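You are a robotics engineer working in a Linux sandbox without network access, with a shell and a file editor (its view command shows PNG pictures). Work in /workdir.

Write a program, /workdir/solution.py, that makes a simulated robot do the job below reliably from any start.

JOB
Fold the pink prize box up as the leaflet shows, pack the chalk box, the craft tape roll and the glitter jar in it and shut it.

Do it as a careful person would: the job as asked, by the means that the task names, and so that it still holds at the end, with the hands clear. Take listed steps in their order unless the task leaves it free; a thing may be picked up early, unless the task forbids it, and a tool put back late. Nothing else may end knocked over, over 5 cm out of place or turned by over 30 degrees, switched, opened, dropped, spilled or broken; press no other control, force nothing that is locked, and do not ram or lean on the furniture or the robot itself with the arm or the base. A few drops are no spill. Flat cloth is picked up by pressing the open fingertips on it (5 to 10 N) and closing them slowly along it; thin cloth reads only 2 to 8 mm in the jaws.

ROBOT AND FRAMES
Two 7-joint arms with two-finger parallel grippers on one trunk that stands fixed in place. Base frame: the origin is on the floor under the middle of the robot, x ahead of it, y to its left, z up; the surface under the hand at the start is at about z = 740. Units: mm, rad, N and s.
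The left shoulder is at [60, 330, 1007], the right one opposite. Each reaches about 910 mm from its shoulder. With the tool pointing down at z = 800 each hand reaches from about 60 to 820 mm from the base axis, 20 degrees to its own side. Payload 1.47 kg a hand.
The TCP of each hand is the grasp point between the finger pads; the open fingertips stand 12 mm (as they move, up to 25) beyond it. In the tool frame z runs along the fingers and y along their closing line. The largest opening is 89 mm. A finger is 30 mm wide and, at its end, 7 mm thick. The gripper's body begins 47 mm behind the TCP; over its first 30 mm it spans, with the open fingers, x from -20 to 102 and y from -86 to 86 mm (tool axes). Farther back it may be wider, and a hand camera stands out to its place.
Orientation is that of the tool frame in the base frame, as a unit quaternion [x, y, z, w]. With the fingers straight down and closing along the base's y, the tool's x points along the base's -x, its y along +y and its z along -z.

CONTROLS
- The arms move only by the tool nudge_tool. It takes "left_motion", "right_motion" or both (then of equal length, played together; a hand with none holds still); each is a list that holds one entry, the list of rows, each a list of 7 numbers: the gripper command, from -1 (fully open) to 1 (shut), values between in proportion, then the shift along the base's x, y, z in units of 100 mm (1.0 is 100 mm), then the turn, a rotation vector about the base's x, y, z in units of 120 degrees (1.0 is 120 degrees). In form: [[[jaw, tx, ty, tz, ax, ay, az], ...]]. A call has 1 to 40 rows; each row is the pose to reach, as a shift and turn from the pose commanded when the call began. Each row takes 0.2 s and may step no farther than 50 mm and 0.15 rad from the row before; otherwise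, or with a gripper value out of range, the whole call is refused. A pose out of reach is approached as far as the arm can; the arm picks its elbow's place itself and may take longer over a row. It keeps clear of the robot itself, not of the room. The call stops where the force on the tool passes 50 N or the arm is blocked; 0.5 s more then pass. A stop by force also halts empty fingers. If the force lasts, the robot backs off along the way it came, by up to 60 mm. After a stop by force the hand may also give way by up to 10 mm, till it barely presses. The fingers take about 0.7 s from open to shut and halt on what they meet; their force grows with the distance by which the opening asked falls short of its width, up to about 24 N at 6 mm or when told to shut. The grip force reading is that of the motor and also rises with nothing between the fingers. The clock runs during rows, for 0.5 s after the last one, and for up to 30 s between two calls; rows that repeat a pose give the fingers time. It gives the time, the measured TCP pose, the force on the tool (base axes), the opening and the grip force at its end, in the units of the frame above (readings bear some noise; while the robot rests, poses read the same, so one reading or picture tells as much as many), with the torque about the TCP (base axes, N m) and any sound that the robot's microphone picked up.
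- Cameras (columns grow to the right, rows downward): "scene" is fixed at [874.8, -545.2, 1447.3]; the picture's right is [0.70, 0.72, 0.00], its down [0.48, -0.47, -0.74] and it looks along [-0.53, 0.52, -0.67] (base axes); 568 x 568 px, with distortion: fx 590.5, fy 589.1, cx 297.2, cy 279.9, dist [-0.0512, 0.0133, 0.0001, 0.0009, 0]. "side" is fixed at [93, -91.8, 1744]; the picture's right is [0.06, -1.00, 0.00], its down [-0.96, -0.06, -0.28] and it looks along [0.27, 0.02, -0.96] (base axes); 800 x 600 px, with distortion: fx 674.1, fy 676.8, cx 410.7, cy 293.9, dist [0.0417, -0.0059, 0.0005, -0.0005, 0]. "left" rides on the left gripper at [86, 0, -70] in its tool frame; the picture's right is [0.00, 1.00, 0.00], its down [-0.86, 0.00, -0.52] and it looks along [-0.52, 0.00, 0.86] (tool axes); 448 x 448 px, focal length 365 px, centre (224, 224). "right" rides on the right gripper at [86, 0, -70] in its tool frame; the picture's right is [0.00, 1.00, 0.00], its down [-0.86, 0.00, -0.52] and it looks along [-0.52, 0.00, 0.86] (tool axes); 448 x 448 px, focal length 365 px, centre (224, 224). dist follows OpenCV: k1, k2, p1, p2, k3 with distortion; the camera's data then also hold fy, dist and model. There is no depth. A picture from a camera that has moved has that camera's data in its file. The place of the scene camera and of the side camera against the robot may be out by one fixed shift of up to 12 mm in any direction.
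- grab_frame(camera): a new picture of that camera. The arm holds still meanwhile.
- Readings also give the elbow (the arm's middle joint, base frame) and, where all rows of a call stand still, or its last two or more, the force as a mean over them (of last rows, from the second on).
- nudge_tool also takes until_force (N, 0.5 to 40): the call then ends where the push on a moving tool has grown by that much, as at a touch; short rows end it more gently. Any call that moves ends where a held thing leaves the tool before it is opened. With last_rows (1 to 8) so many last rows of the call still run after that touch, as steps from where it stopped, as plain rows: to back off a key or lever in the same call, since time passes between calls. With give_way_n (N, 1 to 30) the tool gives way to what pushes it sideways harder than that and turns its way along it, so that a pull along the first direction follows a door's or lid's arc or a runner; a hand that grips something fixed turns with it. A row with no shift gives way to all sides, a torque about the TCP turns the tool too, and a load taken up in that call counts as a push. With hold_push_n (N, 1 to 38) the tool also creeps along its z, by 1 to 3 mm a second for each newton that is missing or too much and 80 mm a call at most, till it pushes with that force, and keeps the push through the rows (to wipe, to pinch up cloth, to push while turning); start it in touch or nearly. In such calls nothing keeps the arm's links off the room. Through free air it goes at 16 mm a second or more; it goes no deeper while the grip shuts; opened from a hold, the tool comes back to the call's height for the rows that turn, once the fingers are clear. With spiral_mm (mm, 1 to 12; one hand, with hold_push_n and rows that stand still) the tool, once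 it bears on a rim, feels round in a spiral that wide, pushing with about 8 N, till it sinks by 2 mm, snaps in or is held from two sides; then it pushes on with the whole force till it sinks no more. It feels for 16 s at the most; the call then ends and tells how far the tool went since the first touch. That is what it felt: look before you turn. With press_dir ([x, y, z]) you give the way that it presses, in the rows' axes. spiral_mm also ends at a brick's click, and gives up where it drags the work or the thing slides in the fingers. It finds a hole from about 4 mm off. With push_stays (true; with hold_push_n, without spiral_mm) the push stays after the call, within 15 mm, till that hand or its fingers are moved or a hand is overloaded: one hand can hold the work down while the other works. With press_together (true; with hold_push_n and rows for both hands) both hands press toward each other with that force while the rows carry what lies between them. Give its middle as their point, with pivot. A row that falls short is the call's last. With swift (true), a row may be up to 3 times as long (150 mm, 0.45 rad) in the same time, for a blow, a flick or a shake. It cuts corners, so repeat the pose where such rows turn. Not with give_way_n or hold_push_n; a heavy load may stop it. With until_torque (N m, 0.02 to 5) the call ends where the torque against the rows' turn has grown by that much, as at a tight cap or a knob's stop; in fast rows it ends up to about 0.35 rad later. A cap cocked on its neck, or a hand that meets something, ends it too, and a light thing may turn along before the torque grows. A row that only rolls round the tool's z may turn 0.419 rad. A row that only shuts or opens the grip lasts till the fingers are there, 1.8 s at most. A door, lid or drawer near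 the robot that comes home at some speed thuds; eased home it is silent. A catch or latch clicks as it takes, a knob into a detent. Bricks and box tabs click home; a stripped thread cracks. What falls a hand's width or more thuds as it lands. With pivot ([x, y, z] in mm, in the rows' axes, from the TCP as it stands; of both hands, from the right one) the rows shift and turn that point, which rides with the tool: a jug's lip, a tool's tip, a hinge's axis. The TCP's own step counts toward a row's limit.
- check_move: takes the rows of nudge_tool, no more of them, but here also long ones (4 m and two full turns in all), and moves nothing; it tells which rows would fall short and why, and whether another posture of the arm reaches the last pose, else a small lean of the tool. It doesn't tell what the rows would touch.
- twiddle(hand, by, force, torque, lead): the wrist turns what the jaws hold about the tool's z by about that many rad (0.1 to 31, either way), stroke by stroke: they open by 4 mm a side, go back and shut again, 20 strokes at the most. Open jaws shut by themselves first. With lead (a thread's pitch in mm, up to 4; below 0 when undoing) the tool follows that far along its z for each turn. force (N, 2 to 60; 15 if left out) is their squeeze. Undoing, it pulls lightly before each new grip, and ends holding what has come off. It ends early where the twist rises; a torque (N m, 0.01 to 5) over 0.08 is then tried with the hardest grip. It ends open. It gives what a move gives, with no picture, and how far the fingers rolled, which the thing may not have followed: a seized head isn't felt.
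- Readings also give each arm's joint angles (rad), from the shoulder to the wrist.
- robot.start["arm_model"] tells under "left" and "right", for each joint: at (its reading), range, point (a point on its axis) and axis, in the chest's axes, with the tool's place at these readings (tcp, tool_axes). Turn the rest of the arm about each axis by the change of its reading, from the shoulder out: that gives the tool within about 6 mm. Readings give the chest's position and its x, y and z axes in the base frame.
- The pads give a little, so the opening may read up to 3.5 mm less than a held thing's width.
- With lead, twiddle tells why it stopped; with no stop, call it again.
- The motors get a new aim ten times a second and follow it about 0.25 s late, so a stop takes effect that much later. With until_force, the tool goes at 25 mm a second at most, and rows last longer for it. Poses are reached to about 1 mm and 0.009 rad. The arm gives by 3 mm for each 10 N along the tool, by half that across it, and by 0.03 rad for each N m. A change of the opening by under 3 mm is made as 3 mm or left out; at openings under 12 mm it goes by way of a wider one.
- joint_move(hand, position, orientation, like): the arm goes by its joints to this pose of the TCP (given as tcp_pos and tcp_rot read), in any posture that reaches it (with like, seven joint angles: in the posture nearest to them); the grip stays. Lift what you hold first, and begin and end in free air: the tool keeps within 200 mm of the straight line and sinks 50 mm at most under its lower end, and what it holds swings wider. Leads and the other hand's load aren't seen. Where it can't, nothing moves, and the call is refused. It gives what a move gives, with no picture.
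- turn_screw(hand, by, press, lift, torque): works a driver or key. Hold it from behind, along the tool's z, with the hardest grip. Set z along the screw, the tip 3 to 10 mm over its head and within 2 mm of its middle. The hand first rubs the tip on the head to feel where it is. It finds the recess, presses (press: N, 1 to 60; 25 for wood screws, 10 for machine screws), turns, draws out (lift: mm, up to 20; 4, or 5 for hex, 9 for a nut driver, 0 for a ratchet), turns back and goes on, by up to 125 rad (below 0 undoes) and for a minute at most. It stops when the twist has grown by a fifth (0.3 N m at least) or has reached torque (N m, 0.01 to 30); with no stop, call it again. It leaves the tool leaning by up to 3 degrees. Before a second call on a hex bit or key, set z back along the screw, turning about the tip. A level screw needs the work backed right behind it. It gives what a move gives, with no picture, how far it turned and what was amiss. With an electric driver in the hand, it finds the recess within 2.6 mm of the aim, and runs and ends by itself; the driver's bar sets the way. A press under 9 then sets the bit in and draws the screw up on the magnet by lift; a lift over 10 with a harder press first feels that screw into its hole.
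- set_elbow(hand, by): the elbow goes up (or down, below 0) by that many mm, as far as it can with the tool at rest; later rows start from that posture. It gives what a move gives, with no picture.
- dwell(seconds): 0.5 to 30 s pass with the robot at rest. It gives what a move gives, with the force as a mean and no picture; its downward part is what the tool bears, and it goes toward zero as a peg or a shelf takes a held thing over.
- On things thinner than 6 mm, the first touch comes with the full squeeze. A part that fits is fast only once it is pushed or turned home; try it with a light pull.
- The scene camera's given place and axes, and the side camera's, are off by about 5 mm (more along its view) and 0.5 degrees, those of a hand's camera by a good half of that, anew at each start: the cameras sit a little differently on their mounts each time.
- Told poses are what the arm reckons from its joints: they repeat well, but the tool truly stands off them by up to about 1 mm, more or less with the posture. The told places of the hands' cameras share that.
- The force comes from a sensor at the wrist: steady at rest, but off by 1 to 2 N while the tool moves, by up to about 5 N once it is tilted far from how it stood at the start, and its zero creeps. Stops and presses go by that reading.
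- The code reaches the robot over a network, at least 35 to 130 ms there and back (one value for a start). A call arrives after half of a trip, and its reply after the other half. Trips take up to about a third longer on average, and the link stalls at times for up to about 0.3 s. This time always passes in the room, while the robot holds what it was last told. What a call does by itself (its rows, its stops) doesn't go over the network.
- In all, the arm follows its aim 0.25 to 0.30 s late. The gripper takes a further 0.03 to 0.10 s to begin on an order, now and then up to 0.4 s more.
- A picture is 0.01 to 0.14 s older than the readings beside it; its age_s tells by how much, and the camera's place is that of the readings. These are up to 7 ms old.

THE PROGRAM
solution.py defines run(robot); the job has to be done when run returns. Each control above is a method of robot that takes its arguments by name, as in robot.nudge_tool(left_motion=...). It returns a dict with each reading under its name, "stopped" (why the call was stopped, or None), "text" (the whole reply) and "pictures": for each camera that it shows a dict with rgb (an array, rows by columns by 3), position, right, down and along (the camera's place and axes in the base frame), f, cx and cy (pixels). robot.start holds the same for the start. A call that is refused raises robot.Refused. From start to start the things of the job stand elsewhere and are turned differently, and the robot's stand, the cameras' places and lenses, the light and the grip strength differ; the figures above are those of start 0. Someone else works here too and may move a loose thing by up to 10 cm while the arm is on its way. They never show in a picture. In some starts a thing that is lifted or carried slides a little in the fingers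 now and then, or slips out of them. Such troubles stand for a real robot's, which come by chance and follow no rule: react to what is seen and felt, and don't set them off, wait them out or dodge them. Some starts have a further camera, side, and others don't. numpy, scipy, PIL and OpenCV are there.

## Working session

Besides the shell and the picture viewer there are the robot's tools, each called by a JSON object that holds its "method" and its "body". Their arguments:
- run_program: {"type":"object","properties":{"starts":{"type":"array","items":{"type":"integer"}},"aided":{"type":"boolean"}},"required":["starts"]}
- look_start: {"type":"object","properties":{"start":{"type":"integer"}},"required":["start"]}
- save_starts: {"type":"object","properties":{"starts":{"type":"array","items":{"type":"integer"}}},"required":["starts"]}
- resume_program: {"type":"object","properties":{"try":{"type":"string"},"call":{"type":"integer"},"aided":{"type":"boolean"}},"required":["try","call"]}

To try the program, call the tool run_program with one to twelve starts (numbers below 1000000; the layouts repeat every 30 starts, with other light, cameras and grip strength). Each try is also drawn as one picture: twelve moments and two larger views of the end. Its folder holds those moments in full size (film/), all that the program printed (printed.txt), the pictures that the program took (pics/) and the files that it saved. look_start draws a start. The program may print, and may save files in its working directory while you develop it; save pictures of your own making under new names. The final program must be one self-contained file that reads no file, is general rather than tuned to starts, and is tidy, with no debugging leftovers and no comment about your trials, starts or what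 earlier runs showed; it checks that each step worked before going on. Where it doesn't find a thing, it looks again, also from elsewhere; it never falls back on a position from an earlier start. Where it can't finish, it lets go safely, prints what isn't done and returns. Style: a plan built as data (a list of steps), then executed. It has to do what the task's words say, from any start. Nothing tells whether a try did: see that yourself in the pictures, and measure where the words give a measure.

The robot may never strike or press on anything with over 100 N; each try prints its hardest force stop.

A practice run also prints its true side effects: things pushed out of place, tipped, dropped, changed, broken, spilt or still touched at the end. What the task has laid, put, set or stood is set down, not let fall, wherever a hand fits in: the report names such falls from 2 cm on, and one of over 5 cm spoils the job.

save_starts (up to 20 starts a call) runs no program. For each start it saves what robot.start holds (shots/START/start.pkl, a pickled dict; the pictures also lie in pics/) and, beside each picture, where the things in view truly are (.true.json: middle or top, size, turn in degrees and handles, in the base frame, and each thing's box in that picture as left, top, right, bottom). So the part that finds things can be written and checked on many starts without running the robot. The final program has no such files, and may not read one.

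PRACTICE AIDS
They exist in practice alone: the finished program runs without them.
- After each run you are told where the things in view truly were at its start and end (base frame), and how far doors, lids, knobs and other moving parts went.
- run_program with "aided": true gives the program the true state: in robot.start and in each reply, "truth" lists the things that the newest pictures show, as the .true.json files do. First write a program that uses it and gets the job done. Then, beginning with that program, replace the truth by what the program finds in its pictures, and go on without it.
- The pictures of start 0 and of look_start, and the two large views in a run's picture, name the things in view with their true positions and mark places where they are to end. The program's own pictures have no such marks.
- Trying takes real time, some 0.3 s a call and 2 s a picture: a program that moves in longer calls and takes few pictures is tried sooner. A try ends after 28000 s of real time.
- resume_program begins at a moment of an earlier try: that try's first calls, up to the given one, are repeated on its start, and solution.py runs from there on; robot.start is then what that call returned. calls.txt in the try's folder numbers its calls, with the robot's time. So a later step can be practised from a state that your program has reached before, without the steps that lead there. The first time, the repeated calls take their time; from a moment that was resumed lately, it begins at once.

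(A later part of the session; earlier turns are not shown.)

```bash
cd /workdir && cat dev/src/6_lid.py dev/src/7_pack.py dev/src/8_plan.py
```

```text
def front_grip(job, h=22, width=0, pitch=0, shift=(0, 0)):
    """The left hand astride the front wall, with the tray pitched up about its front edge."""
    return job.tip(shift[0], shift[1] + 73.5 - 4.5 * cosd(pitch) + h * sind(pitch), 4.5 * sind(pitch) + h * cosd(pitch),
                   0, width, (0, pitch))


def pinch_front(job):
    job.arms.reach('left', front_grip(job, 100, 36), front_grip(job, 22, 36))
    job.arms.move('left', front_grip(job, 22, 16), *[front_grip(job)] * 3)
    job.posts['left'] = 'pinch'


UPRIGHT = {'floor': 0, 'back': (0, 70)}
ROCKED = {'back': 0, 'floor': (15, 60)}
SHUT_OR_NOT = ({'lid': (60, 100), 'back': (85, 90)}, {'back': (20, 90), 'lid': (0, 90)})


def look_at_lid(job, *guesses):
    job.look('left', 0, 0, 90, *guesses, height=210)


def draw_tray_in(job):
    """Slide the tray toward the left arm, as far as the items allow, so that both hands reach its lid."""
    job.let_go('right')
    job.park('right')
    across = float(np.clip(450 - job.state['x'], -25, 25))
    along = max(0.0, -90 - job.state['y'])
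    if along > 15:
        job.arms.travel('left', job.tip(0, 190, 170, -90, OPEN))
        job.view('left')
    for item, sighting in job.sightings.items():
        u, v, _ = job.to_box(footprint(item, sighting.centre, sighting.yaw)).T
        if (abs(u - across / 2) < 110).any() and v.min() > 0:
            along = max(0.0, min(along, v.min() - 105))
    job.look('left', 0, 50, 0)
    pinch_front(job)
    job.arms.move('left', front_grip(job, 22.5, shift=(across, along)), step=15)
    job.state['x'], job.state['y'], _ = job.to_base([across, along, 0])
    job.let_go('left')
    job.look('left', 0, 50, 0)
    return 0


def raise_back(job):
    """Tip the tray so that the lid lifts off the board, get a finger under its flap and stand it up."""
    arms = job.arms

    def under(a, r):
        return job.tip(0, -72 - r * cosd(a) - 1.5 * sind(a), 1.5 + r * sind(a) - 1.5 * cosd(a), 0, 50, (0, -45), -90)

    if job.attempt:
        look_at_lid(job, UPRIGHT)
    if job.state['back'] < 25:
        arms.reach('right', under(25, 280))
        pinch_front(job)
        arms.move('left', *[front_grip(job, pitch=a) for a in (3, 6, 9, 12)])
        arms.reach('right', under(12, 270), under(3, 238))
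        arms.move('right', under(3, 200), step=20)
        shares = np.linspace(0, 1, 5)[1:]
        arms.play({'left': [front_grip(job, pitch=12 * (1 - k)) for k in shares],
                   'right': [under(3 + 10 * k, 196) for k in shares]})
        arms.move('right', *[under(a, 192) for a in range(20, 101, 10)], step=15)
        arms.dwell(SET_TIME)
        arms.move('right', *[under(a, 192) for a in (85, 75, 65, 55, 45, 35, 28)], step=30)
        arms.travel('right', under(28, 280))
        job.let_go('left')
        job.state['back'] = 40
        look_at_lid(job, UPRIGHT)
        job.play.update(back=3, lid=2)
    return 25 - job.state['back']


def lay_lid_down(job):
    """Rock the box over onto its lid and hold the lid down, so that its wings and flap lie on the board."""
    arms = job.arms
    if job.posts['left'] == 'lid':
        return

    def on_lid(a):
        return job.tip(0, -72 - 88 * cosd(a) + 7 * sind(a), 7 + 88 * sind(a), 90, 0, (0, 20))

    job.park('right')
    if job.attempt:
        look_at_lid(job, UPRIGHT, ROCKED)
    if job.state['floor'] < 15:
        arms.reach('left', job.tip(0, 40, 130, 90, 0, (0, 20)), on_lid(85))
        arms.move('left', *[on_lid(a) for a in range(70, 9, -10)], step=12)
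        job.state.update(floor=job.state['back'], back=0.0, lid=0.0)
    else:
        arms.reach('left', job.tip(0, -130, 190, 90, 0, (0, 20)), job.tip(0, -160, 25, 90, 0, (0, 20)))
    job.bear_on('left', job.tip(0, -160, -6, 90, 0, (0, 20)), 28)
    job.posts['left'] = 'lid'
    job.play = {**{name: spread for name, spread in job.play.items() if name not in ('back', 'lid')}, 'floor': 3}


def survey_lid(job, flat, guess):
    lay_lid_down(job)
    job.look('right', 0.6 * flat.hinge[0], -255, -90, guess, height=150)


# The flap is left short of square: its spring against the front wall is what keeps the lid shut.
WINGS = [Flat(wing_name(side), (side * 81.5, -208), 39, -90, (44, 6), (30, 10), (24, 10), 0, 155, 93, 89, survey_lid)
         for side in (NEAR, FAR)]
FLAP = Flat('flap', (0, -252.5), 38, 0, (44, 6), (30, 10), (24, 25), 0, 108, 64, 55, survey_lid)


def set_tray_down(job):
    """Rock the box back onto its floor by its rim."""
    arms = job.arms

    def on_rim(a):
        return job.tip(0, -72 + 153 * cosd(a + 19.3), 4 + 153 * sind(a + 19.3), 90)

    job.park('right')
    if job.posts['left'] == 'lid':
        job.posts['left'] = None
        arms.rise('left', 30)
        arms.travel('left', job.tip(0, -150, 190, 90, 0, (0, 20)))
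    look_at_lid(job, UPRIGHT, ROCKED)
    rock = job.state['floor']
    if rock > 5:
        arms.reach('left', shifted(on_rim(rock + 6), (0, 0, 30)), on_rim(rock + 4))
        arms.move('left', *[on_rim(a) for a in np.linspace(rock, 0, 7)], step=10)
        arms.dwell(2)
        arms.travel('left', job.tip(0, 80, 100, 90))
        look_at_lid(job, UPRIGHT, ROCKED)
    job.play.pop('floor', None)
    job.play.update(back=3, lid=2)
    return job.state['floor'] - 5


def shut_lid(job):
    """The right hand swings the lid over while the left tucks the flap in behind the front wall."""
    arms = job.arms

    def on_lid(back, lid, r, off, lean=40):
        down = heading(180 - back - lid)
        v, h = (-72, 1.5) + (48 * heading(180 - back) + r * down + off * heading(270 - back - lid))[:2]
        return job.tip(0, v, h, 0, 0, (0, -lean))

    def swing(back, lid):
        return on_lid(back, lid, np.interp(lid, (0, 20, 30, 40, 48, 52), (115, 105, 95, 80, 60, 45)),
                      np.interp(lid, (0, 40, 55, 80, 90), (5, 4, 0.5, 0.5, 1.5)), np.interp(lid, (20, 30), (45, 40)))

    def on_flap(lid, flap, r, lean=45, width=50):
        v, h = (-72, 49.5) + (133 * heading(90 - lid) + r * heading(90 - lid - flap) + 1.5 * heading(180 - lid - flap))[:2]
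        return job.tip(0, v, h, 0, width, (0, lean), 90)

    def on_rim(h):
        return job.tip(0, 76, h, 90, 40, (0, 25))

    look_at_lid(job, UPRIGHT, *(SHUT_OR_NOT if job.attempt else ()))
    back, lid = job.state['back'], max(0.0, job.state['lid'])
    if back + lid < 165:
        arms.reach('left', on_rim(100), on_rim(62))
        job.bear_on('left', on_rim(40), 14)
        job.posts['left'] = 'rim'
        first = max(8, back - 16)
        arms.reach('right', on_lid(first, 0, 215, 5, 45), swing(first, lid))
        arms.move('right', *[swing(a, lid) for a in np.linspace(first, 90, 8)], step=20)
        arms.move('right', *[swing(90, a) for a in (10, 20, 30, 40, 48, 52) if a > lid], swing(90, 52), step=10)
        job.posts['left'] = None
        arms.rise('left', 14)
        arms.reach('left', job.tip(0, 150, 90, 90, 40, (0, 25)), job.tip(0, 130, 130, 0, 50, (0, 45)))
        arms.move('right', swing(90, 56), swing(90, 60), step=5)
        arms.reach('left', on_flap(60, 30, 26), on_flap(60, 50, 26), step=15)
        arms.move('left', *[on_flap(60, a, 26) for a in (65, 75, 85, 95, 104)], step=5)
        angles = np.linspace(60, 79, 9)
        arms.play({'left': [on_flap(a, 103, *(np.interp(a, (63, 79), pair) for pair in ((26, 17), (45, 21), (50, 40))))
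                            for a in angles],
                   'right': [swing(90, a) for a in angles]})
        away = turn_matrix((0, 0, 1), job.state['yaw'])
        arms.travel('left', *[shifted(arms.told['left'], away @ shift) for shift in ((0, 8, 6), (0, 60, 70))], step=8)
        arms.move('right', swing(90, 85), swing(90, 90), step=3)
    else:
        arms.reach('right', job.tip(0, -60, 120, 0, 0, (0, -40)), job.tip(0, -27, 72, 0, 0, (0, -40)))
        arms.touch('right', swing(90, 90), 5)
    arms.push('right', 12, DOWNWARD)
    arms.dwell(SET_TIME)
    arms.rise('right', 80)
    job.park('right')
    arms.dwell(5)
    job.state.update(back=88, lid=57, flap=80)
    job.look('left', 0, 70, 90, *SHUT_OR_NOT, height=170)
    return 174 - job.state['back'] - job.state['lid']


Grasp = namedtuple('Grasp', 'camera width')
LOOKOUTS = ((0, 190), (-110, 200), (110, 200), (0, 340), (-130, 350), (130, 350), (0, 30), (-150, 30), (150, 30))


def within_wrist(place, camera):
    """The azimuth nearest to this one that the left wrist can take over a place."""
    return np.clip(camera, bearing('left', place) - 145, bearing('left', place) + 145)


def choose_grasp(job, item, sighting):
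    """The way of taking the item that leaves the fingers most room, with the camera off the far side."""
    centre = job.to_box(sighting.centre)
    edge = np.linspace(-1, 1, 18)
    walls = [(86 * a, 70 * b) for k in edge for a, b in ((k, 1), (k, -1), (1, k), (-1, k))]
    others = [job.to_box(footprint(other, seen.centre, seen.yaw))[:, :2]
              for other, seen in job.sightings.items() if other != item]
    around = np.vstack([walls, *others, *((a + b) / 2 for a, b in ((o, np.roll(o, 1, axis=0)) for o in others))])
    if item.round:
        grasps = [Grasp(camera, item.width) for camera in range(-180, 91, 15)]
    else:
        along = sighting.yaw - job.state['yaw']
        grasps = [Grasp(along + 90 * k, item.length if k % 2 else item.width) for k in range(-3, 3)]
    grasps = [grasp for grasp in grasps if grasp.camera == within_wrist(sighting.centre, grasp.camera)]

    def merit(grasp):
        a, b = abs((around - centre[:2]) @ np.array([heading(grasp.camera)[:2], heading(grasp.camera + 90)[:2]]).T).T
        room = np.hypot(np.maximum(a - 16, 0), np.maximum(b - grasp.width / 2 - 21, 0)).min()
        far_out = max(0, centre[0] + 102 * cosd(grasp.camera) - 190)
        return min(room, 12) - 0.15 * far_out - 0.3 * (grasp.width - item.width) - 0.005 * abs(grasp.camera)

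    return max(grasps, key=merit)


def look_at_item(job, item, u, v, camera, height):
    """A fresh sighting of the item, from nearly straight over this place."""
    job.arms.travel('left', job.tip(*((u, v) - 0.3 * height * heading(camera)[:2]), height, camera, OPEN))
    sighting = find_item(job.view('left'), item, job.state['z'])
    if sighting:
        job.sightings[item] = sighting
    return sighting


def seek(job, item):
    """Look where the item was last seen, else all round, until it is seen from close by."""
    lookouts = iter(LOOKOUTS)
    for turn in (0, -50, 50) * 5:
        last = job.sightings.pop(item, None)
        if last:
            u, v, _ = job.to_box(last.centre)
            camera = within_wrist(last.centre, choose_grasp(job, item, last).camera + turn)
            sighting = look_at_item(job, item, u, v, camera, 120)
            if sighting and np.linalg.norm(sighting.centre - last.centre) < 30:
                return sighting
        else:
            place = next(lookouts, None)
            if place is None:
                break
            look_at_item(job, item, *place, -90, 200)
    raise Trouble(f'the {item.name} is nowhere to be seen')


def off_berth(job, item, sighting):
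    """By how much the item lies too far from its place in the box."""
    return np.linalg.norm(job.to_box(sighting.centre)[:2] - item.berth[:2]) - 9


def pack(job, item):
    arms = job.arms
    job.park('right')
    look_at_lid(job)
    sighting = seek(job, item)
    if off_berth(job, item, sighting) <= 0:
        return 0
    grasp = choose_grasp(job, item, sighting)
    u, v, _ = job.to_box(sighting.centre)
    inside = abs(u) < 86 and abs(v) < 70
    low = 3 + CARD * inside
    wide, firm = grasp.width + 16, grasp.width - item.squeeze

    arms.reach('left', job.tip(u, v, 70, grasp.camera, wide), job.tip(u, v, 55 if inside else 35, grasp.camera, wide))
    if arms.touch('left', job.tip(u, v, low, grasp.camera, wide), 6, step=5):
        arms.rise('left', 70)
        return np.inf
    arms.move('left', *[job.tip(u, v, low, grasp.camera, firm)] * 5)
    job.posts['left'] = 'item'

    berth_u, berth_v, lie = item.berth
    camera = lie + (90 if grasp.width > item.width else 0)
    camera = min((camera - 180 * k for k in (0, 1, 2) if camera - 180 * k <= 105), key=lambda c: abs(c - grasp.camera))
    way = [job.tip(u, v, 34, grasp.camera, firm)]
    if not inside:
        gate = (berth_u, 125) if v > 100 else (u, v)
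        way += [job.tip(*gate, 34, camera if v > 100 else grasp.camera, firm), job.tip(*gate, 66, camera, firm),
                job.tip(berth_u, 25, 66, camera, firm)]
    for pose in (*way, job.tip(berth_u, berth_v, 34, camera, firm)):
        arms.travel('left', pose, step=25)
        if arms.reading['left_grip_force'] < 3.5:
            job.posts['left'] = None
            arms.rise('left', 60)
            return np.inf
    job.let_go('left')
    sighting = look_at_item(job, item, berth_u, berth_v, camera, 120)
    return off_berth(job, item, sighting) if sighting else np.inf


# ---------------------------------------------------------------------------------------------------
# The plan. A step is tried again while it misses; after its last attempt a miss up to grace will do.

Step = namedtuple('Step', 'words action details grace')
ATTEMPTS = 4

PLAN = [
    Step('find the blank', find_blank, (), 0),
    *(Step(f'fold the {side.name} up', fold_flat, (side,), 4) for side in SIDES),
    Step('fold the far back ear in', fold_ear, (FAR, BACK, 'right', (0, 85, 60, 25)), 4),
    Step('fold the near back ear in', fold_ear, (NEAR, BACK, 'right', (0, 85, 60, 25)), 4),
    Step('fold the far front ear in', fold_ear, (FAR, FRONT, 'right', (-30, 146, 50, 20)), 8),
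    Step('fold the near front ear in', fold_ear, (NEAR, FRONT, 'left', (0, -110, 60, -25)), 8),
    Step('fold the front wall up', raise_front, (), 10),
    Step('roll the inner wall over and lock it', roll_inner_wall, (), 0),
    Step('bring the tray within reach of both hands', draw_tray_in, (), 0),
    Step('fold the back wall up', raise_back, (), 5),
    *(Step(f'fold the {wing.name} in', fold_flat, (wing,), 3) for wing in WINGS),
    Step('fold the flap in', fold_flat, (FLAP,), 10),
    Step('set the box on its floor', set_tray_down, (), 0),
    *(Step(f'pack the {item.name}', pack, (item,), 12) for item in ITEMS),
    Step('shut the lid', shut_lid, (), 0),
]


def carry_out(job, step):
    """Gives whether the step is done."""
    miss, shaken = np.inf, False
    for job.attempt in range(ATTEMPTS):
        try:
            if shaken:
                job.stand_clear()
                if step.action is not find_blank:
                    job.refit()
            for hand in HANDS:
                if job.arms.askew(hand) > 0.8 and not job.posts[hand] and step.action is not find_blank:
                    job.park(hand)
            miss, shaken = step.action(job, *step.details), False
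        except (Trouble, job.robot.Refused) as trouble:
            print(f'{step.words}: {trouble}')
            miss, shaken = np.inf, True
        if miss <= 0:
            break
    return miss <= step.grace


def run(robot):
    job = Job(robot)
    left_to_do = list(PLAN)
    while left_to_do and carry_out(job, left_to_do[0]):
        left_to_do.pop(0)
    try:
        job.stand_clear()
    except (Trouble, robot.Refused) as trouble:
        print(f'moving the hands clear: {trouble}')
    print('Not done: ' + '; '.join(step.words for step in left_to_do) if left_to_do else 'The box is packed and shut.')
```

```bash
cd /workdir && cat dev/src/2_vision.py && cat dev/src/spy.py dev/src/truth.py dev/build.py dev/ed.py dev/sm.py
```

```text
# ---------------------------------------------------------------------------------------------------
# Seeing the blank: the model's edges between pink and anything else are fitted to the pictures.

Edges = namedtuple('Edges', 'panel points normals')


def white_gains(rgb):
    """Channel gains that make the bulk of what is not pink grey."""
    colour = cv2.GaussianBlur(rgb.astype(np.float32), (0, 0), 2)[::4, ::4].reshape(-1, 3)
    colour = colour[(colour.min(axis=1) > 20) & (colour.max(axis=1) < 245)]
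    tint = np.log(colour[:, [0, 2]] / colour[:, [1]])
    tint = tint[abs(tint @ (1, 0.7)) < 0.2]
    red, blue = np.exp(-np.median(tint, axis=0)) if len(tint) > 100 else (1, 1)
    return np.array([red, 1, blue], np.float32)


def sample(image, pixels):
    """Values of an image at pixel places of any shape; NaN off the picture."""
    x, y = pixels[..., 0] - 0.5, pixels[..., 1] - 0.5
    inside = (x >= 0) & (y >= 0) & (x < image.shape[1] - 1) & (y < image.shape[0] - 1)
    x, y = np.where(inside, x, 0), np.where(inside, y, 0)
    i, j = y.astype(int), x.astype(int)
    upper = image[i, j] + (x - j) * (image[i, j + 1] - image[i, j])
    lower = image[i + 1, j] + (x - j) * (image[i + 1, j + 1] - image[i + 1, j])
    return np.where(inside, upper + (y - i) * (lower - upper), np.nan)


class View:
    """A picture with its camera. The mount error is a shift and a turn in the camera's own axes."""

    def __init__(self, camera, picture, gains, mount, hands):
        self.camera, self.hands = camera, hands
        self.told_position = np.array(picture['position'], float)
        self.told_axes = Rotation.from_matrix([picture['right'], picture['down'], picture['along']]).as_matrix()
        self.focal = np.array([picture['f'], picture.get('fy', picture['f'])])
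        self.centre = np.array([picture['cx'], picture['cy']])
        self.bulge = picture.get('dist', (0, 0))[:2]
        self.size = np.array(picture['rgb'].shape[1::-1])
        self.colour = cv2.GaussianBlur(picture['rgb'].astype(np.float32) * gains, (0, 0), 0.7)
        red, green, blue = self.colour.transpose(2, 0, 1)
        self.pinkness = red - green + 0.7 * (blue - green)
        share = self.pinkness / (self.colour.mean(axis=2) + 25)
        self.pink = np.clip((share - 0.05) / 0.12, 0, 1) * (blue - red < 0.3 * green)
        self.aim(mount)

    def aim(self, mount):
        self.position = self.told_position + mount[:3] @ self.told_axes
        self.axes = Rotation.from_rotvec(mount[3:], degrees=True).as_matrix() @ self.told_axes

    def project(self, points):
        local = (points - self.position) @ self.axes.T
        flat = local[..., :2] / np.maximum(local[..., 2:], 1e-3)
        square = np.minimum((flat ** 2).sum(axis=-1, keepdims=True), 2)
        return self.centre + self.focal * flat * (1 + self.bulge[0] * square + self.bulge[1] * square ** 2)

    def rays(self, pixels):
        flat = (pixels - self.centre) / self.focal
        square = np.minimum((flat ** 2).sum(axis=-1, keepdims=True), 2)
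        flat = flat / (1 + self.bulge[0] * square + self.bulge[1] * square ** 2)
        rays = np.concatenate([flat, np.ones_like(square)], axis=-1) @ self.axes
        return rays / np.linalg.norm(rays, axis=-1, keepdims=True)

    def on_plane(self, pixels, z):
        rays = self.rays(np.asarray(pixels, float))
        return self.position + rays * (z - self.position[2]) / np.minimum(rays[..., 2:], -1e-3)


NAMES = list(PANELS)


def placed(edges, frames):
    turns, shifts = (np.array([frames[name][k] for name in NAMES])[edges.panel] for k in (0, 1))
    return np.einsum('nij,nj->ni', turns, edges.points) + shifts


def expected_edges(view, state, names=NAMES, margin=-5):
    """Where pink should end in this view; the normals point out of the pink, in the picture."""
    frames = panel_frames(state)
    solids = list(view.hands)
    for name, shape in SHAPES.items():
        normals = shape.normals @ frames[name][0].T
        solids.append((normals, shape.offsets + normals @ frames[name][1], shape.kinds))
    panel = np.concatenate([np.full(len(SHAPES[name].points), NAMES.index(name)) for name in names])
    points = np.vstack([SHAPES[name].points for name in names])
    tangents = np.vstack([SHAPES[name].tangents for name in names])
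    world = placed(Edges(panel, points, None), frames)
    pixels = view.project(world)
    along = view.project(placed(Edges(panel, points + tangents, None), frames)) - pixels
    keep = ((pixels > -margin) & (pixels < view.size + margin)).all(axis=1) & (np.hypot(*along.T) > 0.2)
    panel, points, world, pixels, along = (a[keep] for a in (panel, points, world, pixels, along))
    normals = along[:, ::-1] * (1, -1) / np.hypot(*along.T)[:, None]
    probes = pixels + np.array([-2.2, -0.3, 0.3, 2.2])[:, None, None] * normals
    kind, reach = (a.reshape(4, -1) for a in cast(solids, view.position, view.rays(probes).reshape(-1, 3)))
    pink = kind == PINK
    keep = (pink[0] == pink[1]) & (pink[1] != pink[2]) & (pink[2] == pink[3]) & (kind != HIDDEN).all(axis=0)
    keep &= abs(reach[1:3].min(axis=0) - np.linalg.norm(world - view.position, axis=1)) < 5
    return Edges(panel[keep], points[keep], (normals * np.where(pink[1], 1, -1)[:, None])[keep])


def match_edges(view, pixels, normals, span):
    """Distance along each normal to the likeliest place where pink ends; NaN where there is none."""
    steps = np.arange(-span - 2, span + 2.1, 0.5)
    places = pixels[:, None] + steps[:, None] * normals[:, None]
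    level, pink = sample(view.pinkness, places), sample(view.pink, places)
    drop = np.nan_to_num(level[:, 2:-6] - level[:, 6:-2])
    real = (level[:, 8:] < 0.6 * level[:, :-8]) & (pink[:, :-8] > 0.4)
    real[:, 1:-1] &= (drop[:, 1:-1] >= drop[:, :-2]) & (drop[:, 1:-1] >= drop[:, 2:])
    real[:, [0, -1]] = False
    merit = np.where(real, drop, 0) * np.exp(-(steps[4:-4] / span) ** 2)
    best, rows = np.clip(merit.argmax(axis=1), 1, merit.shape[1] - 2), np.arange(len(pixels))
    before, peak, after = (drop[rows, best + k] for k in (-1, 0, 1))
    fine = 0.25 * (after - before) / np.maximum(2 * peak - before - after, 1e-6)
    return np.where(merit[rows, best] > 0, steps[4:-4][best] + fine, np.nan)


def support(view, state, names=NAMES, slack=2.0):
    """How many of the expected edge points are seen, and how many are expected."""
    edges = expected_edges(view, state, names)
    offsets = match_edges(view, view.project(placed(edges, panel_frames(state))), edges.normals, slack + 1)
    return float(np.nansum(np.exp(-(offsets / slack) ** 4))), len(offsets)


def agreement(views, state, names=NAMES):
    seen, expected = np.sum([support(view, state, names) for view in views], axis=0)
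    return seen / max(expected, 6)


def refine(views, state, spread, spans, names=NAMES, mounts=None):
    """Fit the entries of state named in spread (their prior spreads), and the cameras' mounts if given."""
    keys, cameras = list(spread), list(mounts or {})
    prior = np.array([state[key] for key in keys] + [0.0] * 6 * len(cameras))
    scale = np.array([spread[key] for key in keys] + [3, 3, 3, 0.4, 0.4, 0.4] * len(cameras))
    values = np.concatenate([prior[:len(keys)], *(mounts[camera] for camera in cameras)])

    def unpack(vector):
        for k, camera in enumerate(cameras):
            mounts[camera] = vector[len(keys) + 6 * k:][:6].copy()
        for view in views:
            if view.camera in cameras:
                view.aim(mounts[view.camera])
        return {**state, **dict(zip(keys, vector))}

    def across(vector):
        frames = panel_frames(unpack(vector))
        return np.concatenate([(view.project(placed(e, frames)) * e.normals).sum(axis=1)
                               for view, e in zip(views, edges)])

    for span in spans:
        now = unpack(values)
        edges = [expected_edges(view, now, names) for view in views]
        miss = np.concatenate([match_edges(view, view.project(placed(e, panel_frames(now))), e.normals, span)
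                               for view, e in zip(views, edges)])
        found = np.isfinite(miss)
        start = across(values)
        slopes = np.array([across(values + 0.01 * unit) - start for unit in np.eye(len(values))]).T[found] / 0.01
        step = np.zeros(len(values))
        for tolerance in span * np.array([2, 1, 0.5, 0.35, 0.25, 0.25]):
            weight = 1 / (1 + ((miss[found] - slopes @ step) / tolerance) ** 2) ** 2 / (1 + span / 2)
            step = np.linalg.solve((slopes.T * weight) @ slopes + np.diag(scale ** -2.0),
                                   (slopes.T * weight) @ miss[found] + (prior - values) / scale ** 2)
        values = values + step
    return unpack(values)


def credit(views, state, names, slack=2.0):
    """Edge points that are seen count for a state, those that are missing against it."""
    seen, expected = np.sum([support(view, state, names, slack) for view in views], axis=0)
    return seen - 0.35 * expected


def sweep_angle(views, state, name, low, high):
    """The fold angle of one panel that the pictures bear out best."""
    angles = np.arange(low, high + 1, 1.5 if name in ('back', 'lid', 'floor') else 2.5)
    return float(max(angles, key=lambda angle: credit(views, {**state, name: angle}, carried_by(name), 3.0)))


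def search(views, state, reach, turns, pitch, names=NAMES):
    """Try the blank, folded as it is, on a grid of places round where it was; give the best."""
    shifts = np.arange(-reach, reach + 1, pitch)
    grid = np.array([(x, y, 0) for x in shifts for y in shifts], float)
    centre = np.array([state['x'], state['y'], state['z']])
    merit = np.zeros((len(turns), len(grid)))
    for view in views:
        distance = np.linalg.norm(centre - view.position)
        edges = expected_edges(view, state, names, margin=int(reach * view.focal[0] / distance))
        edges = Edges(*(column[::1 + len(edges.panel) // 200] for column in edges))
        gap = 1.5 + 0.7 * pitch * view.focal[0] / distance
        pink = cv2.GaussianBlur(view.pink, (0, 0), gap / 2)
        for k, turn in enumerate(turns):
            pixels = view.project(placed(edges, panel_frames({**state, 'yaw': state['yaw'] + turn})) + grid[:, None])
            inner, outer = (sample(pink, pixels + sign * gap * edges.normals) for sign in (-1, 1))
            merit[k] += np.nansum(inner - outer - 0.15, axis=1)
    k, cell = np.unravel_index(merit.argmax(), merit.shape)
    return {**state, 'x': state['x'] + grid[cell, 0], 'y': state['y'] + grid[cell, 1], 'yaw': state['yaw'] + turns[k]}


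def track(views, state, play, guess, reach):
    """Update the state from the views: first its place, then the unknown angles, then all together.

    guess gives a value or a range for some angles; play the spread of those that may have changed a little."""
    ranges = {name: value for name, value in guess.items() if isinstance(value, tuple)}
    state = {**state, **{name: value for name, value in guess.items() if name not in ranges}}
    moved = {name for key in ranges for name in carried_by(key)}
    trusted = [name for name in NAMES if name not in moved]
    spread = {'x': 3, 'y': 3, 'yaw': 1, **{name: value for name, value in play.items() if name not in guess}}
    far = reach > 40
    elsewhere = search(views, state, reach, np.arange(-20, 21, 4) if far else (-2, 0, 2), 8 if far else 4, trusted)
    state, elsewhere = (refine(views, start, spread, (8, 5, 3), trusted) for start in (state, elsewhere))
    if credit(views, elsewhere, trusted) > 1.1 * max(0, credit(views, state, trusted)) + 6:
        state = elsewhere
    for name, (low, high) in ranges.items():
        state[name] = sweep_angle(views, state, name, low, high)
    return refine(views, state, {**spread, **dict.fromkeys(ranges, 6)}, (4, 3, 3))


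# ---------------------------------------------------------------------------------------------------
# Seeing the items: the outline of each patch of the item's colour is fitted with the item's shape.

Item = namedtuple('Item', 'name length width height round squeeze tint faint strong berth')
Sighting = namedtuple('Sighting', 'centre yaw misfit')

CHALK = Item('chalk box', 62, 36, 20, False, 3, lambda r, g, b: np.minimum(r, g) - b, 0.19, 0.45, (0, -2, 90))
TAPE = Item('craft tape roll', 42, 42, 20, True, 4.5, lambda r, g, b: np.minimum(g, b) - r, 0.18, 0.25, (-47, -2, 0))
JAR = Item('glitter jar', 34, 34, 24, True, 3, lambda r, g, b: np.minimum(r, b - 0.15 * r) - g, 0.06, 0.15, (48, -2, 0))
ITEMS = (CHALK, TAPE, JAR)
COMPASS = np.array([heading(azimuth)[:2] for azimuth in range(0, 360, 10)])


def footprint(item, centre, yaw):
    """Points round the foot of an item."""
    if item.round:
        return centre + np.array([heading(azimuth) for azimuth in range(0, 360, 12)]) * item.width / 2
    return centre + np.array([a * item.length / 2 * heading(yaw) + b * item.width / 2 * heading(yaw + 90)
                              for a, b in ((1, 1), (-1, 1), (-1, -1), (1, -1))])


def fit_item(view, item, outline, z):
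    """The place on the level z at which the item's silhouette is most like this outline.

    Glare may have taken a corner off the outline, so large misses count for little."""
    extent = (outline @ COMPASS.T).max(axis=0)
    ground = view.on_plane(outline, z + item.height / 2)
    (x, y), (long, short), angle = cv2.minAreaRect(ground[:, :2].astype(np.float32))

    def misses(guess):
        foot = footprint(item, np.array([guess[0], guess[1], z]), guess[2])
        corners = view.project(np.vstack([foot, foot + (0, 0, item.height)]))
        return (corners @ COMPASS.T).max(axis=0) - extent

    guess = np.array([x, y, angle + (90 if long < short else 0)])
    grain = np.linalg.norm(ground.mean(axis=0) - view.position) / view.focal[0]
    for tolerance in (4, 3, 2, 1.5, 1, 1, 1, 1):
        miss = misses(guess)
        slopes = np.array([misses(guess + 0.3 * unit) - miss for unit in np.eye(3)]).T / 0.3
        weighed = slopes.T / (1 + (miss * grain / tolerance) ** 2)
        guess -= np.linalg.solve(weighed @ slopes + np.diag([0.1, 0.1, 0.1 + 1e6 * item.round]), weighed @ miss)
    misfit = np.percentile(abs(misses(guess)), 75) * grain
    return Sighting(np.array([guess[0], guess[1], z]), wrap(guess[2], 180), misfit)


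def find_item(view, item, z):
    """The best sighting of an item that is wholly in the picture, or None."""
    share = item.tint(*view.colour.transpose(2, 0, 1)) / (view.colour.max(axis=2) + 20)
    mask = cv2.morphologyEx((share > item.faint).astype(np.uint8), cv2.MORPH_CLOSE, np.ones((3, 3), np.uint8))
    count, patches = cv2.connectedComponents(mask)
    vivid = np.bincount(patches[share > item.strong], minlength=count) > 25
    mask = (vivid[patches] & (patches > 0)).astype(np.uint8)
    sightings = []
    for contour in cv2.findContours(mask, cv2.RETR_EXTERNAL, cv2.CHAIN_APPROX_NONE)[0]:
        hull = cv2.convexHull(contour)
        outline = hull[:, 0] + 0.5
        if cv2.contourArea(hull) > 120 and outline.min() > 2 and (outline < view.size - 2).all():
            sightings.append(fit_item(view, item, outline, z))
    return min((s for s in sightings if s.misfit < 5), key=lambda s: s.misfit, default=None)




# ======================= dev spy =======================
import pickle, inspect, time as _time, traceback
_log = open('log.txt', 'w')
_real_print = print
def log(*a):
    _log.write(' '.join(str(x) for x in a) + '\n'); _log.flush()
def print(*a):
    log('!!', *a); _real_print(*a)
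_STD = ('stops so far', 't:', 'left_', 'right_', 'chest', 'left joints', 'right joints')
S = {'true': None, 'calls': 0, 'job': None, 'shown': {}, 'items': {}, 'pics': 0}
def _f(v, k=0): return '(' + ','.join(f'{x:.{k}f}' for x in v) + ')'
def _take(res):
    tr = res.get('truth')
    if tr:
        S['true'] = true_state(tr, S['true'])
        S['fresh'] = [TRUE_NAMES[n] for n in [t['name'].replace('pink prize box ', '') for t in tr] if n in TRUE_NAMES]
        for t in tr:
            if t['name'] in [i.name for i in ITEMS]: S['items'][t['name']] = t
def _changes():
    T = S['true']
    if not T or 'x' not in T: return ''
    o = {SHORT[n]: f'{T[n] + 0.01:.0f}'.replace('-0', '0') for n in SHORT}
    o['~'] = '%.0f,%.0f,%.1f' % (T['x'], T['y'], round(T['yaw'] * 2) / 2)
    for n, t in S['items'].items(): o[n[:2]] = '%d,%d,%d,t%d' % (*t['centre'], t['tilt'])
    out = ' '.join(f'{k}={v}' for k, v in o.items() if v != S['shown'].get(k, '0'))
    S['shown'].update(o)
    return out
class Spy:
    def __init__(s, robot):
        s.r = robot; s.start = robot.start; s.Refused = robot.Refused; _take(robot.start)
    def __getattr__(s, name):
        def call(**kw):
            res = getattr(s.r, name)(**kw)
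            S['calls'] += 1; _take(res); job = S['job']
            if name == 'grab_frame':
                S['pic'] = res['pictures'][kw['camera']]
                return res
            fr = [f for f in inspect.stack()[1:9] if f.function not in ('play', 'move', 'travel', 'reach', 'call', '<dictcomp>', '<listcomp>')]
            where = ' '.join(f'{f.function[:9]}:{f.lineno}' for f in fr[:2][::-1] if f.function not in ('carry_out', 'run', 'act'))
            extra = [l[:(50 if 'held thing' in l else 260)] for l in res['text'].split('\n') if not l.startswith(_STD) and 'as much as was asked' not in l]
            hs = [h for h in HANDS if h + '_motion' in kw or kw.get('hand') == h]
            parts = []
            for h in hs:
                R = Rotation.from_quat(res[h + '_tcp_rot']); w = res[h + '_gripper_width']
                tip = job.to_box(np.array(res[h + '_tcp_pos']) + R.apply([0, 0, tip_reach(w)]))
                g = res[h + '_grip_force']
                parts.append(f"{h[0]}{_f(tip, 1)} F{_f(res[h + '_contact_force'])} w{w:.0f}" + (f' g{g:.0f}' if g > 3 else '') + (f" el{res[h + '_elbow'][2]:.0f}" if res[h + '_elbow'][2] < 1180 else ''))
            log(f"#{S['calls']} {where}", *parts, '|', _changes(), *extra)
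            return res
        return call
_view, _look = Job.view, Job.look
def _spy_view(job, camera):
    v = _view(job, camera)
    S['pics'] += 1
    n = f"v_{S['calls']:03d}_{camera}"
    pickle.dump({'pic': S['pic'], 'res': {k: x for k, x in job.arms.reading.items() if k not in ('pictures', 'arm_model')}, 'true': S['true'], 'items': dict(S['items']), 'state': dict(job.state), 'play': dict(job.play), 'gains': job.gains[camera], 'mount': job.mounts[camera], 'ranges': S.get('ranges')}, open(n + '.pkl', 'wb'))
    S['view'] = v
    return v
def _report(job, ranges):
    T, st = S['true'], job.state
    if T and 'x' in T:
        log(f"   look#{S['calls']} err{_f([st[k] - T[k] for k in ('x', 'y', 'yaw')], 1)} a{agreement([S['view']], st):.2f}", *[f'{SHORT[n]}={st[n]:.0f}/{T[n]:.0f}' for n in SHORT if n in (ranges or {}) or (abs(st[n] - T[n]) > 2.5 and n in S['fresh'])])
    else:
        log(f"   look#{S['calls']} at{_f([st[k] for k in ('x', 'y', 'yaw')], 1)} a{agreement([S['view']], st):.2f}", *[f'{SHORT[n]}={st[n]:.0f}' for n in SHORT if n in (ranges or {})])
def _spy_look(job, hand, u, v, camera, *guesses, height=160):
    S['ranges'] = guesses
    ranges = {k: x for g in guesses for k, x in g.items() if isinstance(x, tuple)}
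    try:
        _look(job, hand, u, v, camera, *guesses, height=height)
    except Trouble:
        log('   look failed')
        if not (USE_TRUTH and S['true']): raise
    finally:
        S['ranges'] = None
        _report(job, ranges)
    if USE_TRUTH and S['true']:
        job.state.update({k: x for k, x in S['true'].items() if k in ('x', 'y', 'yaw', 'floor') or k in S['fresh']})
Job.view, Job.look = _spy_view, _spy_look
_init = Job.__init__
def _spy_init(job, robot):
    _init(job, robot); S['job'] = job
    if RESUME:
        for k, x in RESUME['job'].items(): setattr(job, k, x)
        job.sightings = {i: Sighting(*RESUME['seen'][i.name]) for i in ITEMS if i.name in RESUME['seen']}
        job.arms.told = RESUME['told']; S['calls'] = RESUME['calls']; S['true'] = RESUME['true']
        del PLAN[:RESUME['step']]
Job.__init__ = _spy_init
_ALL = list(PLAN)
def _wrap(step):
    def act(job, *a):
        if job.attempt == 0:
            d = {'job': {k: getattr(job, k) for k in ('gains', 'mounts', 'state', 'play', 'posts', 'overfold')}, 'seen': {i.name: tuple(s) for i, s in job.sightings.items()}, 'told': job.arms.told, 'calls': S['calls'], 'true': S['true'], 'step': _ALL.index(step)}
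            pickle.dump(d, open(f'at_{_ALL.index(step):02d}.pkl', 'wb'))
            if _ALL.index(step) >= STOP_AT: raise SystemExit
        log(f"== {_ALL.index(step)} {step.words} try {job.attempt} call {S['calls']} t={job.arms.reading['t']:.0f}")
        m = step.action(job, *a)
        if _ALL.index(step) == 0:
            _report(job, None); log('   z', round(job.state['z'], 1), *[_f(job.mounts[h], 2) for h in HANDS])
        log(f'   -> miss {m:.1f}')
        return m
    return step._replace(action=act)
PLAN[:] = [_wrap(s) for s in PLAN]
find_blank = PLAN[0].action
_run = run
def run(robot):
    try: _run(Spy(robot))
    except SystemExit: pass
    except Exception:
        log(traceback.format_exc()); raise
    log('END', _changes(), S['calls'], 'calls', S['pics'], 'pics')
TRUE_NAMES = {'back wall': 'back', 'left back ear': 'far back ear', 'right back ear': 'near back ear', 'left side': 'far side', 'right side': 'near side', 'lid': 'lid', 'left lid wing': 'far wing', 'right lid wing': 'near wing', 'front wall': 'front', 'lid flap': 'flap', 'wall top': 'rim', 'inner wall': 'inner', 'left front ear': 'far front ear', 'right front ear': 'near front ear'}
SHORT = {'back': 'B', 'far back ear': 'bF', 'near back ear': 'bN', 'far side': 'SF', 'near side': 'SN', 'lid': 'lid', 'far wing': 'wF', 'near wing': 'wN', 'front': 'F', 'flap': 'flap', 'rim': 'T', 'inner': 'I', 'far front ear': 'fF', 'near front ear': 'fN', 'floor': 'rock'}


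def true_state(truth, old=None):
    """Dev only: the state from the practice aid."""
    state = dict(old or {n: 0.0 for n in PANELS})
    by = {t['name'].replace('pink prize box ', ''): t for t in truth}
    box = by.get('pink prize box')
    if box: state['floor'] = float(box['tilt'])
    for k, n in TRUE_NAMES.items():
        if k in by: state[n] = by[k]['now'] - (state['floor'] if n == 'back' else 0)
    if not box: return state
    state['z'] = 748.0
    rock = state['floor']
    if rock > 25 or 'yaw' not in state or True:
        state['yaw'] = wrap(box['yaw'] - 180)
    mids = {'left side': (86.5, 0), 'right side': (-86.5, 0), 'front wall': (0, 72), 'back wall': (0, -72), 'lid': (0, -120), 'lid flap': (0, -252.5), 'wall top': (0, 120), 'inner wall': (0, 126), 'left lid wing': (81.5, -186.3), 'right lid wing': (-81.5, -186.3)}
    if 'back wall' not in by:
        mids = {k: p for k, p in mids.items() if k in ('left side', 'right side', 'front wall', 'wall top', 'inner wall')}
    if 'front wall' not in by:
        mids = {k: p for k, p in mids.items() if k not in ('wall top', 'inner wall')}
    if 'lid' not in by: mids.pop('lid flap', None)
    if 'wall top' not in by: mids.pop('inner wall', None)
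    frames = panel_frames({**state, 'x': 0, 'y': 0, 'yaw': 0})
    A, Bm = [frames['floor'][0] @ (0, 0, 1.5) + frames['floor'][1]], [box['centre']]
    for k, p in mids.items():
        if k in by and 'wing' not in k:
            t, s = frames[TRUE_NAMES[k]]; A.append(t @ (*p, 1.5) + s); Bm.append(by[k]['pivot'])
    A, Bm = np.array(A)[:, :2], np.array(Bm)[:, :2]
    a, b = A - A.mean(0), Bm - Bm.mean(0)
    w = 100.0 ** 2
    state['yaw'] = np.degrees(np.arctan2((a[:, 0] * b[:, 1] - a[:, 1] * b[:, 0]).sum() + w * sind(state['yaw']), (a * b).sum() + w * cosd(state['yaw'])))
    state['x'], state['y'] = Bm.mean(0) - turn_matrix((0, 0, 1), state['yaw'])[:2, :2] @ A.mean(0)
    return state


"""build.py [spy] [truth] [stop=N] [from=RUN:STEP] [attempts=N]"""
import sys,glob,pickle,base64
a=sys.argv[1:]; opt=dict(x.split('=') for x in a if '=' in x)
s=''.join(open(f).read() for f in sorted(glob.glob('/workdir/dev/src/[0-9]*.py')))
if 'spy' in a:
    res='None'
    if 'from' in opt:
        r,k=opt['from'].split(':'); r,_,st=r.partition('.'); f=glob.glob(f'/workdir/runs/{int(r):03d}_start{st or chr(42)}/at_{int(k):02d}.pkl')[0]
        raw=open(f,'rb').read(); print('resume',f.split('/')[-2],'call',pickle.loads(raw)['calls'])
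        res='__import__("pickle").loads(__import__("base64").b64decode(%r))'%base64.b64encode(raw)
    s+='\n\n'+open('/workdir/dev/src/truth.py').read()+f"USE_TRUTH={'truth' in a}\nSTOP_AT={opt.get('stop',99)}\nRESUME={res}\nATTEMPTS={opt.get('attempts','ATTEMPTS')}\n"+open('/workdir/dev/src/spy.py').read()
open('/workdir/solution.py','w').write(s); compile(s,'solution.py','exec'); print(len(s.split('\n')),'lines')
V='/workdir/dev/src/2_vision.py'; J='/workdir/dev/src/4_job.py'; L='/workdir/dev/src/6_lid.py'; P='/workdir/dev/src/7_pack.py'; F='/workdir/dev/src/5_fold.py'
M='/workdir/dev/src/1_model.py'; A='/workdir/dev/src/3_arms.py'; PL='/workdir/dev/src/8_plan.py'; S='/workdir/dev/src/spy.py'
def sub(p,a,b,n=1):
    s=open(p).read(); assert s.count(a)>=1,(p,a); assert n==0 or s.count(a)==1,('many',a); open(p,'w').write(s.replace(a,b))
def cut(p,start,end,new):
    """replace from start up to (not including) end"""
    s=open(p).read(); a=s.index(start); b=s.index(end,a+1) if end else len(s); open(p,'w').write(s[:a]+new+s[b:])
"""sm.py RUN... : short summary of spy logs"""
import sys,glob,re
for f in [f for r in sys.argv[1:] for f in sorted(glob.glob(f'/workdir/runs/{int(r.partition(".")[0]):03d}_start{r.partition(".")[2] or chr(42)}/log.txt'))]:
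    print('#####',f.split('/')[-2]); out=[]; errs=[]; lo=9
    for l in open(f):
        l=l.rstrip()
        if l.startswith('=='):
            m=re.match(r'== (\d+) .* try (\d) call (\d+) t=(\d+)',l); out.append(f'\n{m[1]}.{m[2]}@{m[3]}' if m[2]!='0' or m[1] in('0','7','11','15') else f'| {m[1]}@{m[3]}'); t=m[4]
        elif l.startswith('   -> miss'): out.append('m'+l.split()[-1])
        elif l.startswith('   look#'):
            m=re.search(r'err\((.*?),(.*?),(.*?)\) a([\d.]+)(.*)',l)
            if m:
                e=[float(m[k]) for k in (1,2,3)]; a=float(m[4]); bad=[x for x in m[5].split() if abs(int(x.split('=')[1].split('/')[0])-int(x.split('/')[1]))>4 and x[0] not in 'TI']
                if max(abs(e[0]),abs(e[1]))>2.5 or abs(e[2])>0.9 or a<0.72 or bad: out.append('['+l.split()[0][4:]+f' {e[0]},{e[1]},{e[2]} a{a} '+' '.join(bad)+']')
            else:
                m=re.search(r' a([\d.]+)',l)
                if float(m[1])<0.72: out.append('['+l.strip()+']')
        elif l.startswith(('!!','END','   look failed','Trace')) or 'Error' in l: out.append('<'+l.strip()[:110]+'>')
        else:
            for k in ('leant','passed its limit','was blocked','out of reach','thud','crack'):
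                if k in l and 'raise_elb' not in l: out.append('{'+l.split()[0]+' '+k+'}')
    print(' '.join(out).strip(),'t',t)
```

```bash
cd /workdir && ls
```

```text
dev
pics
runs
shots
solution.py
start0
```

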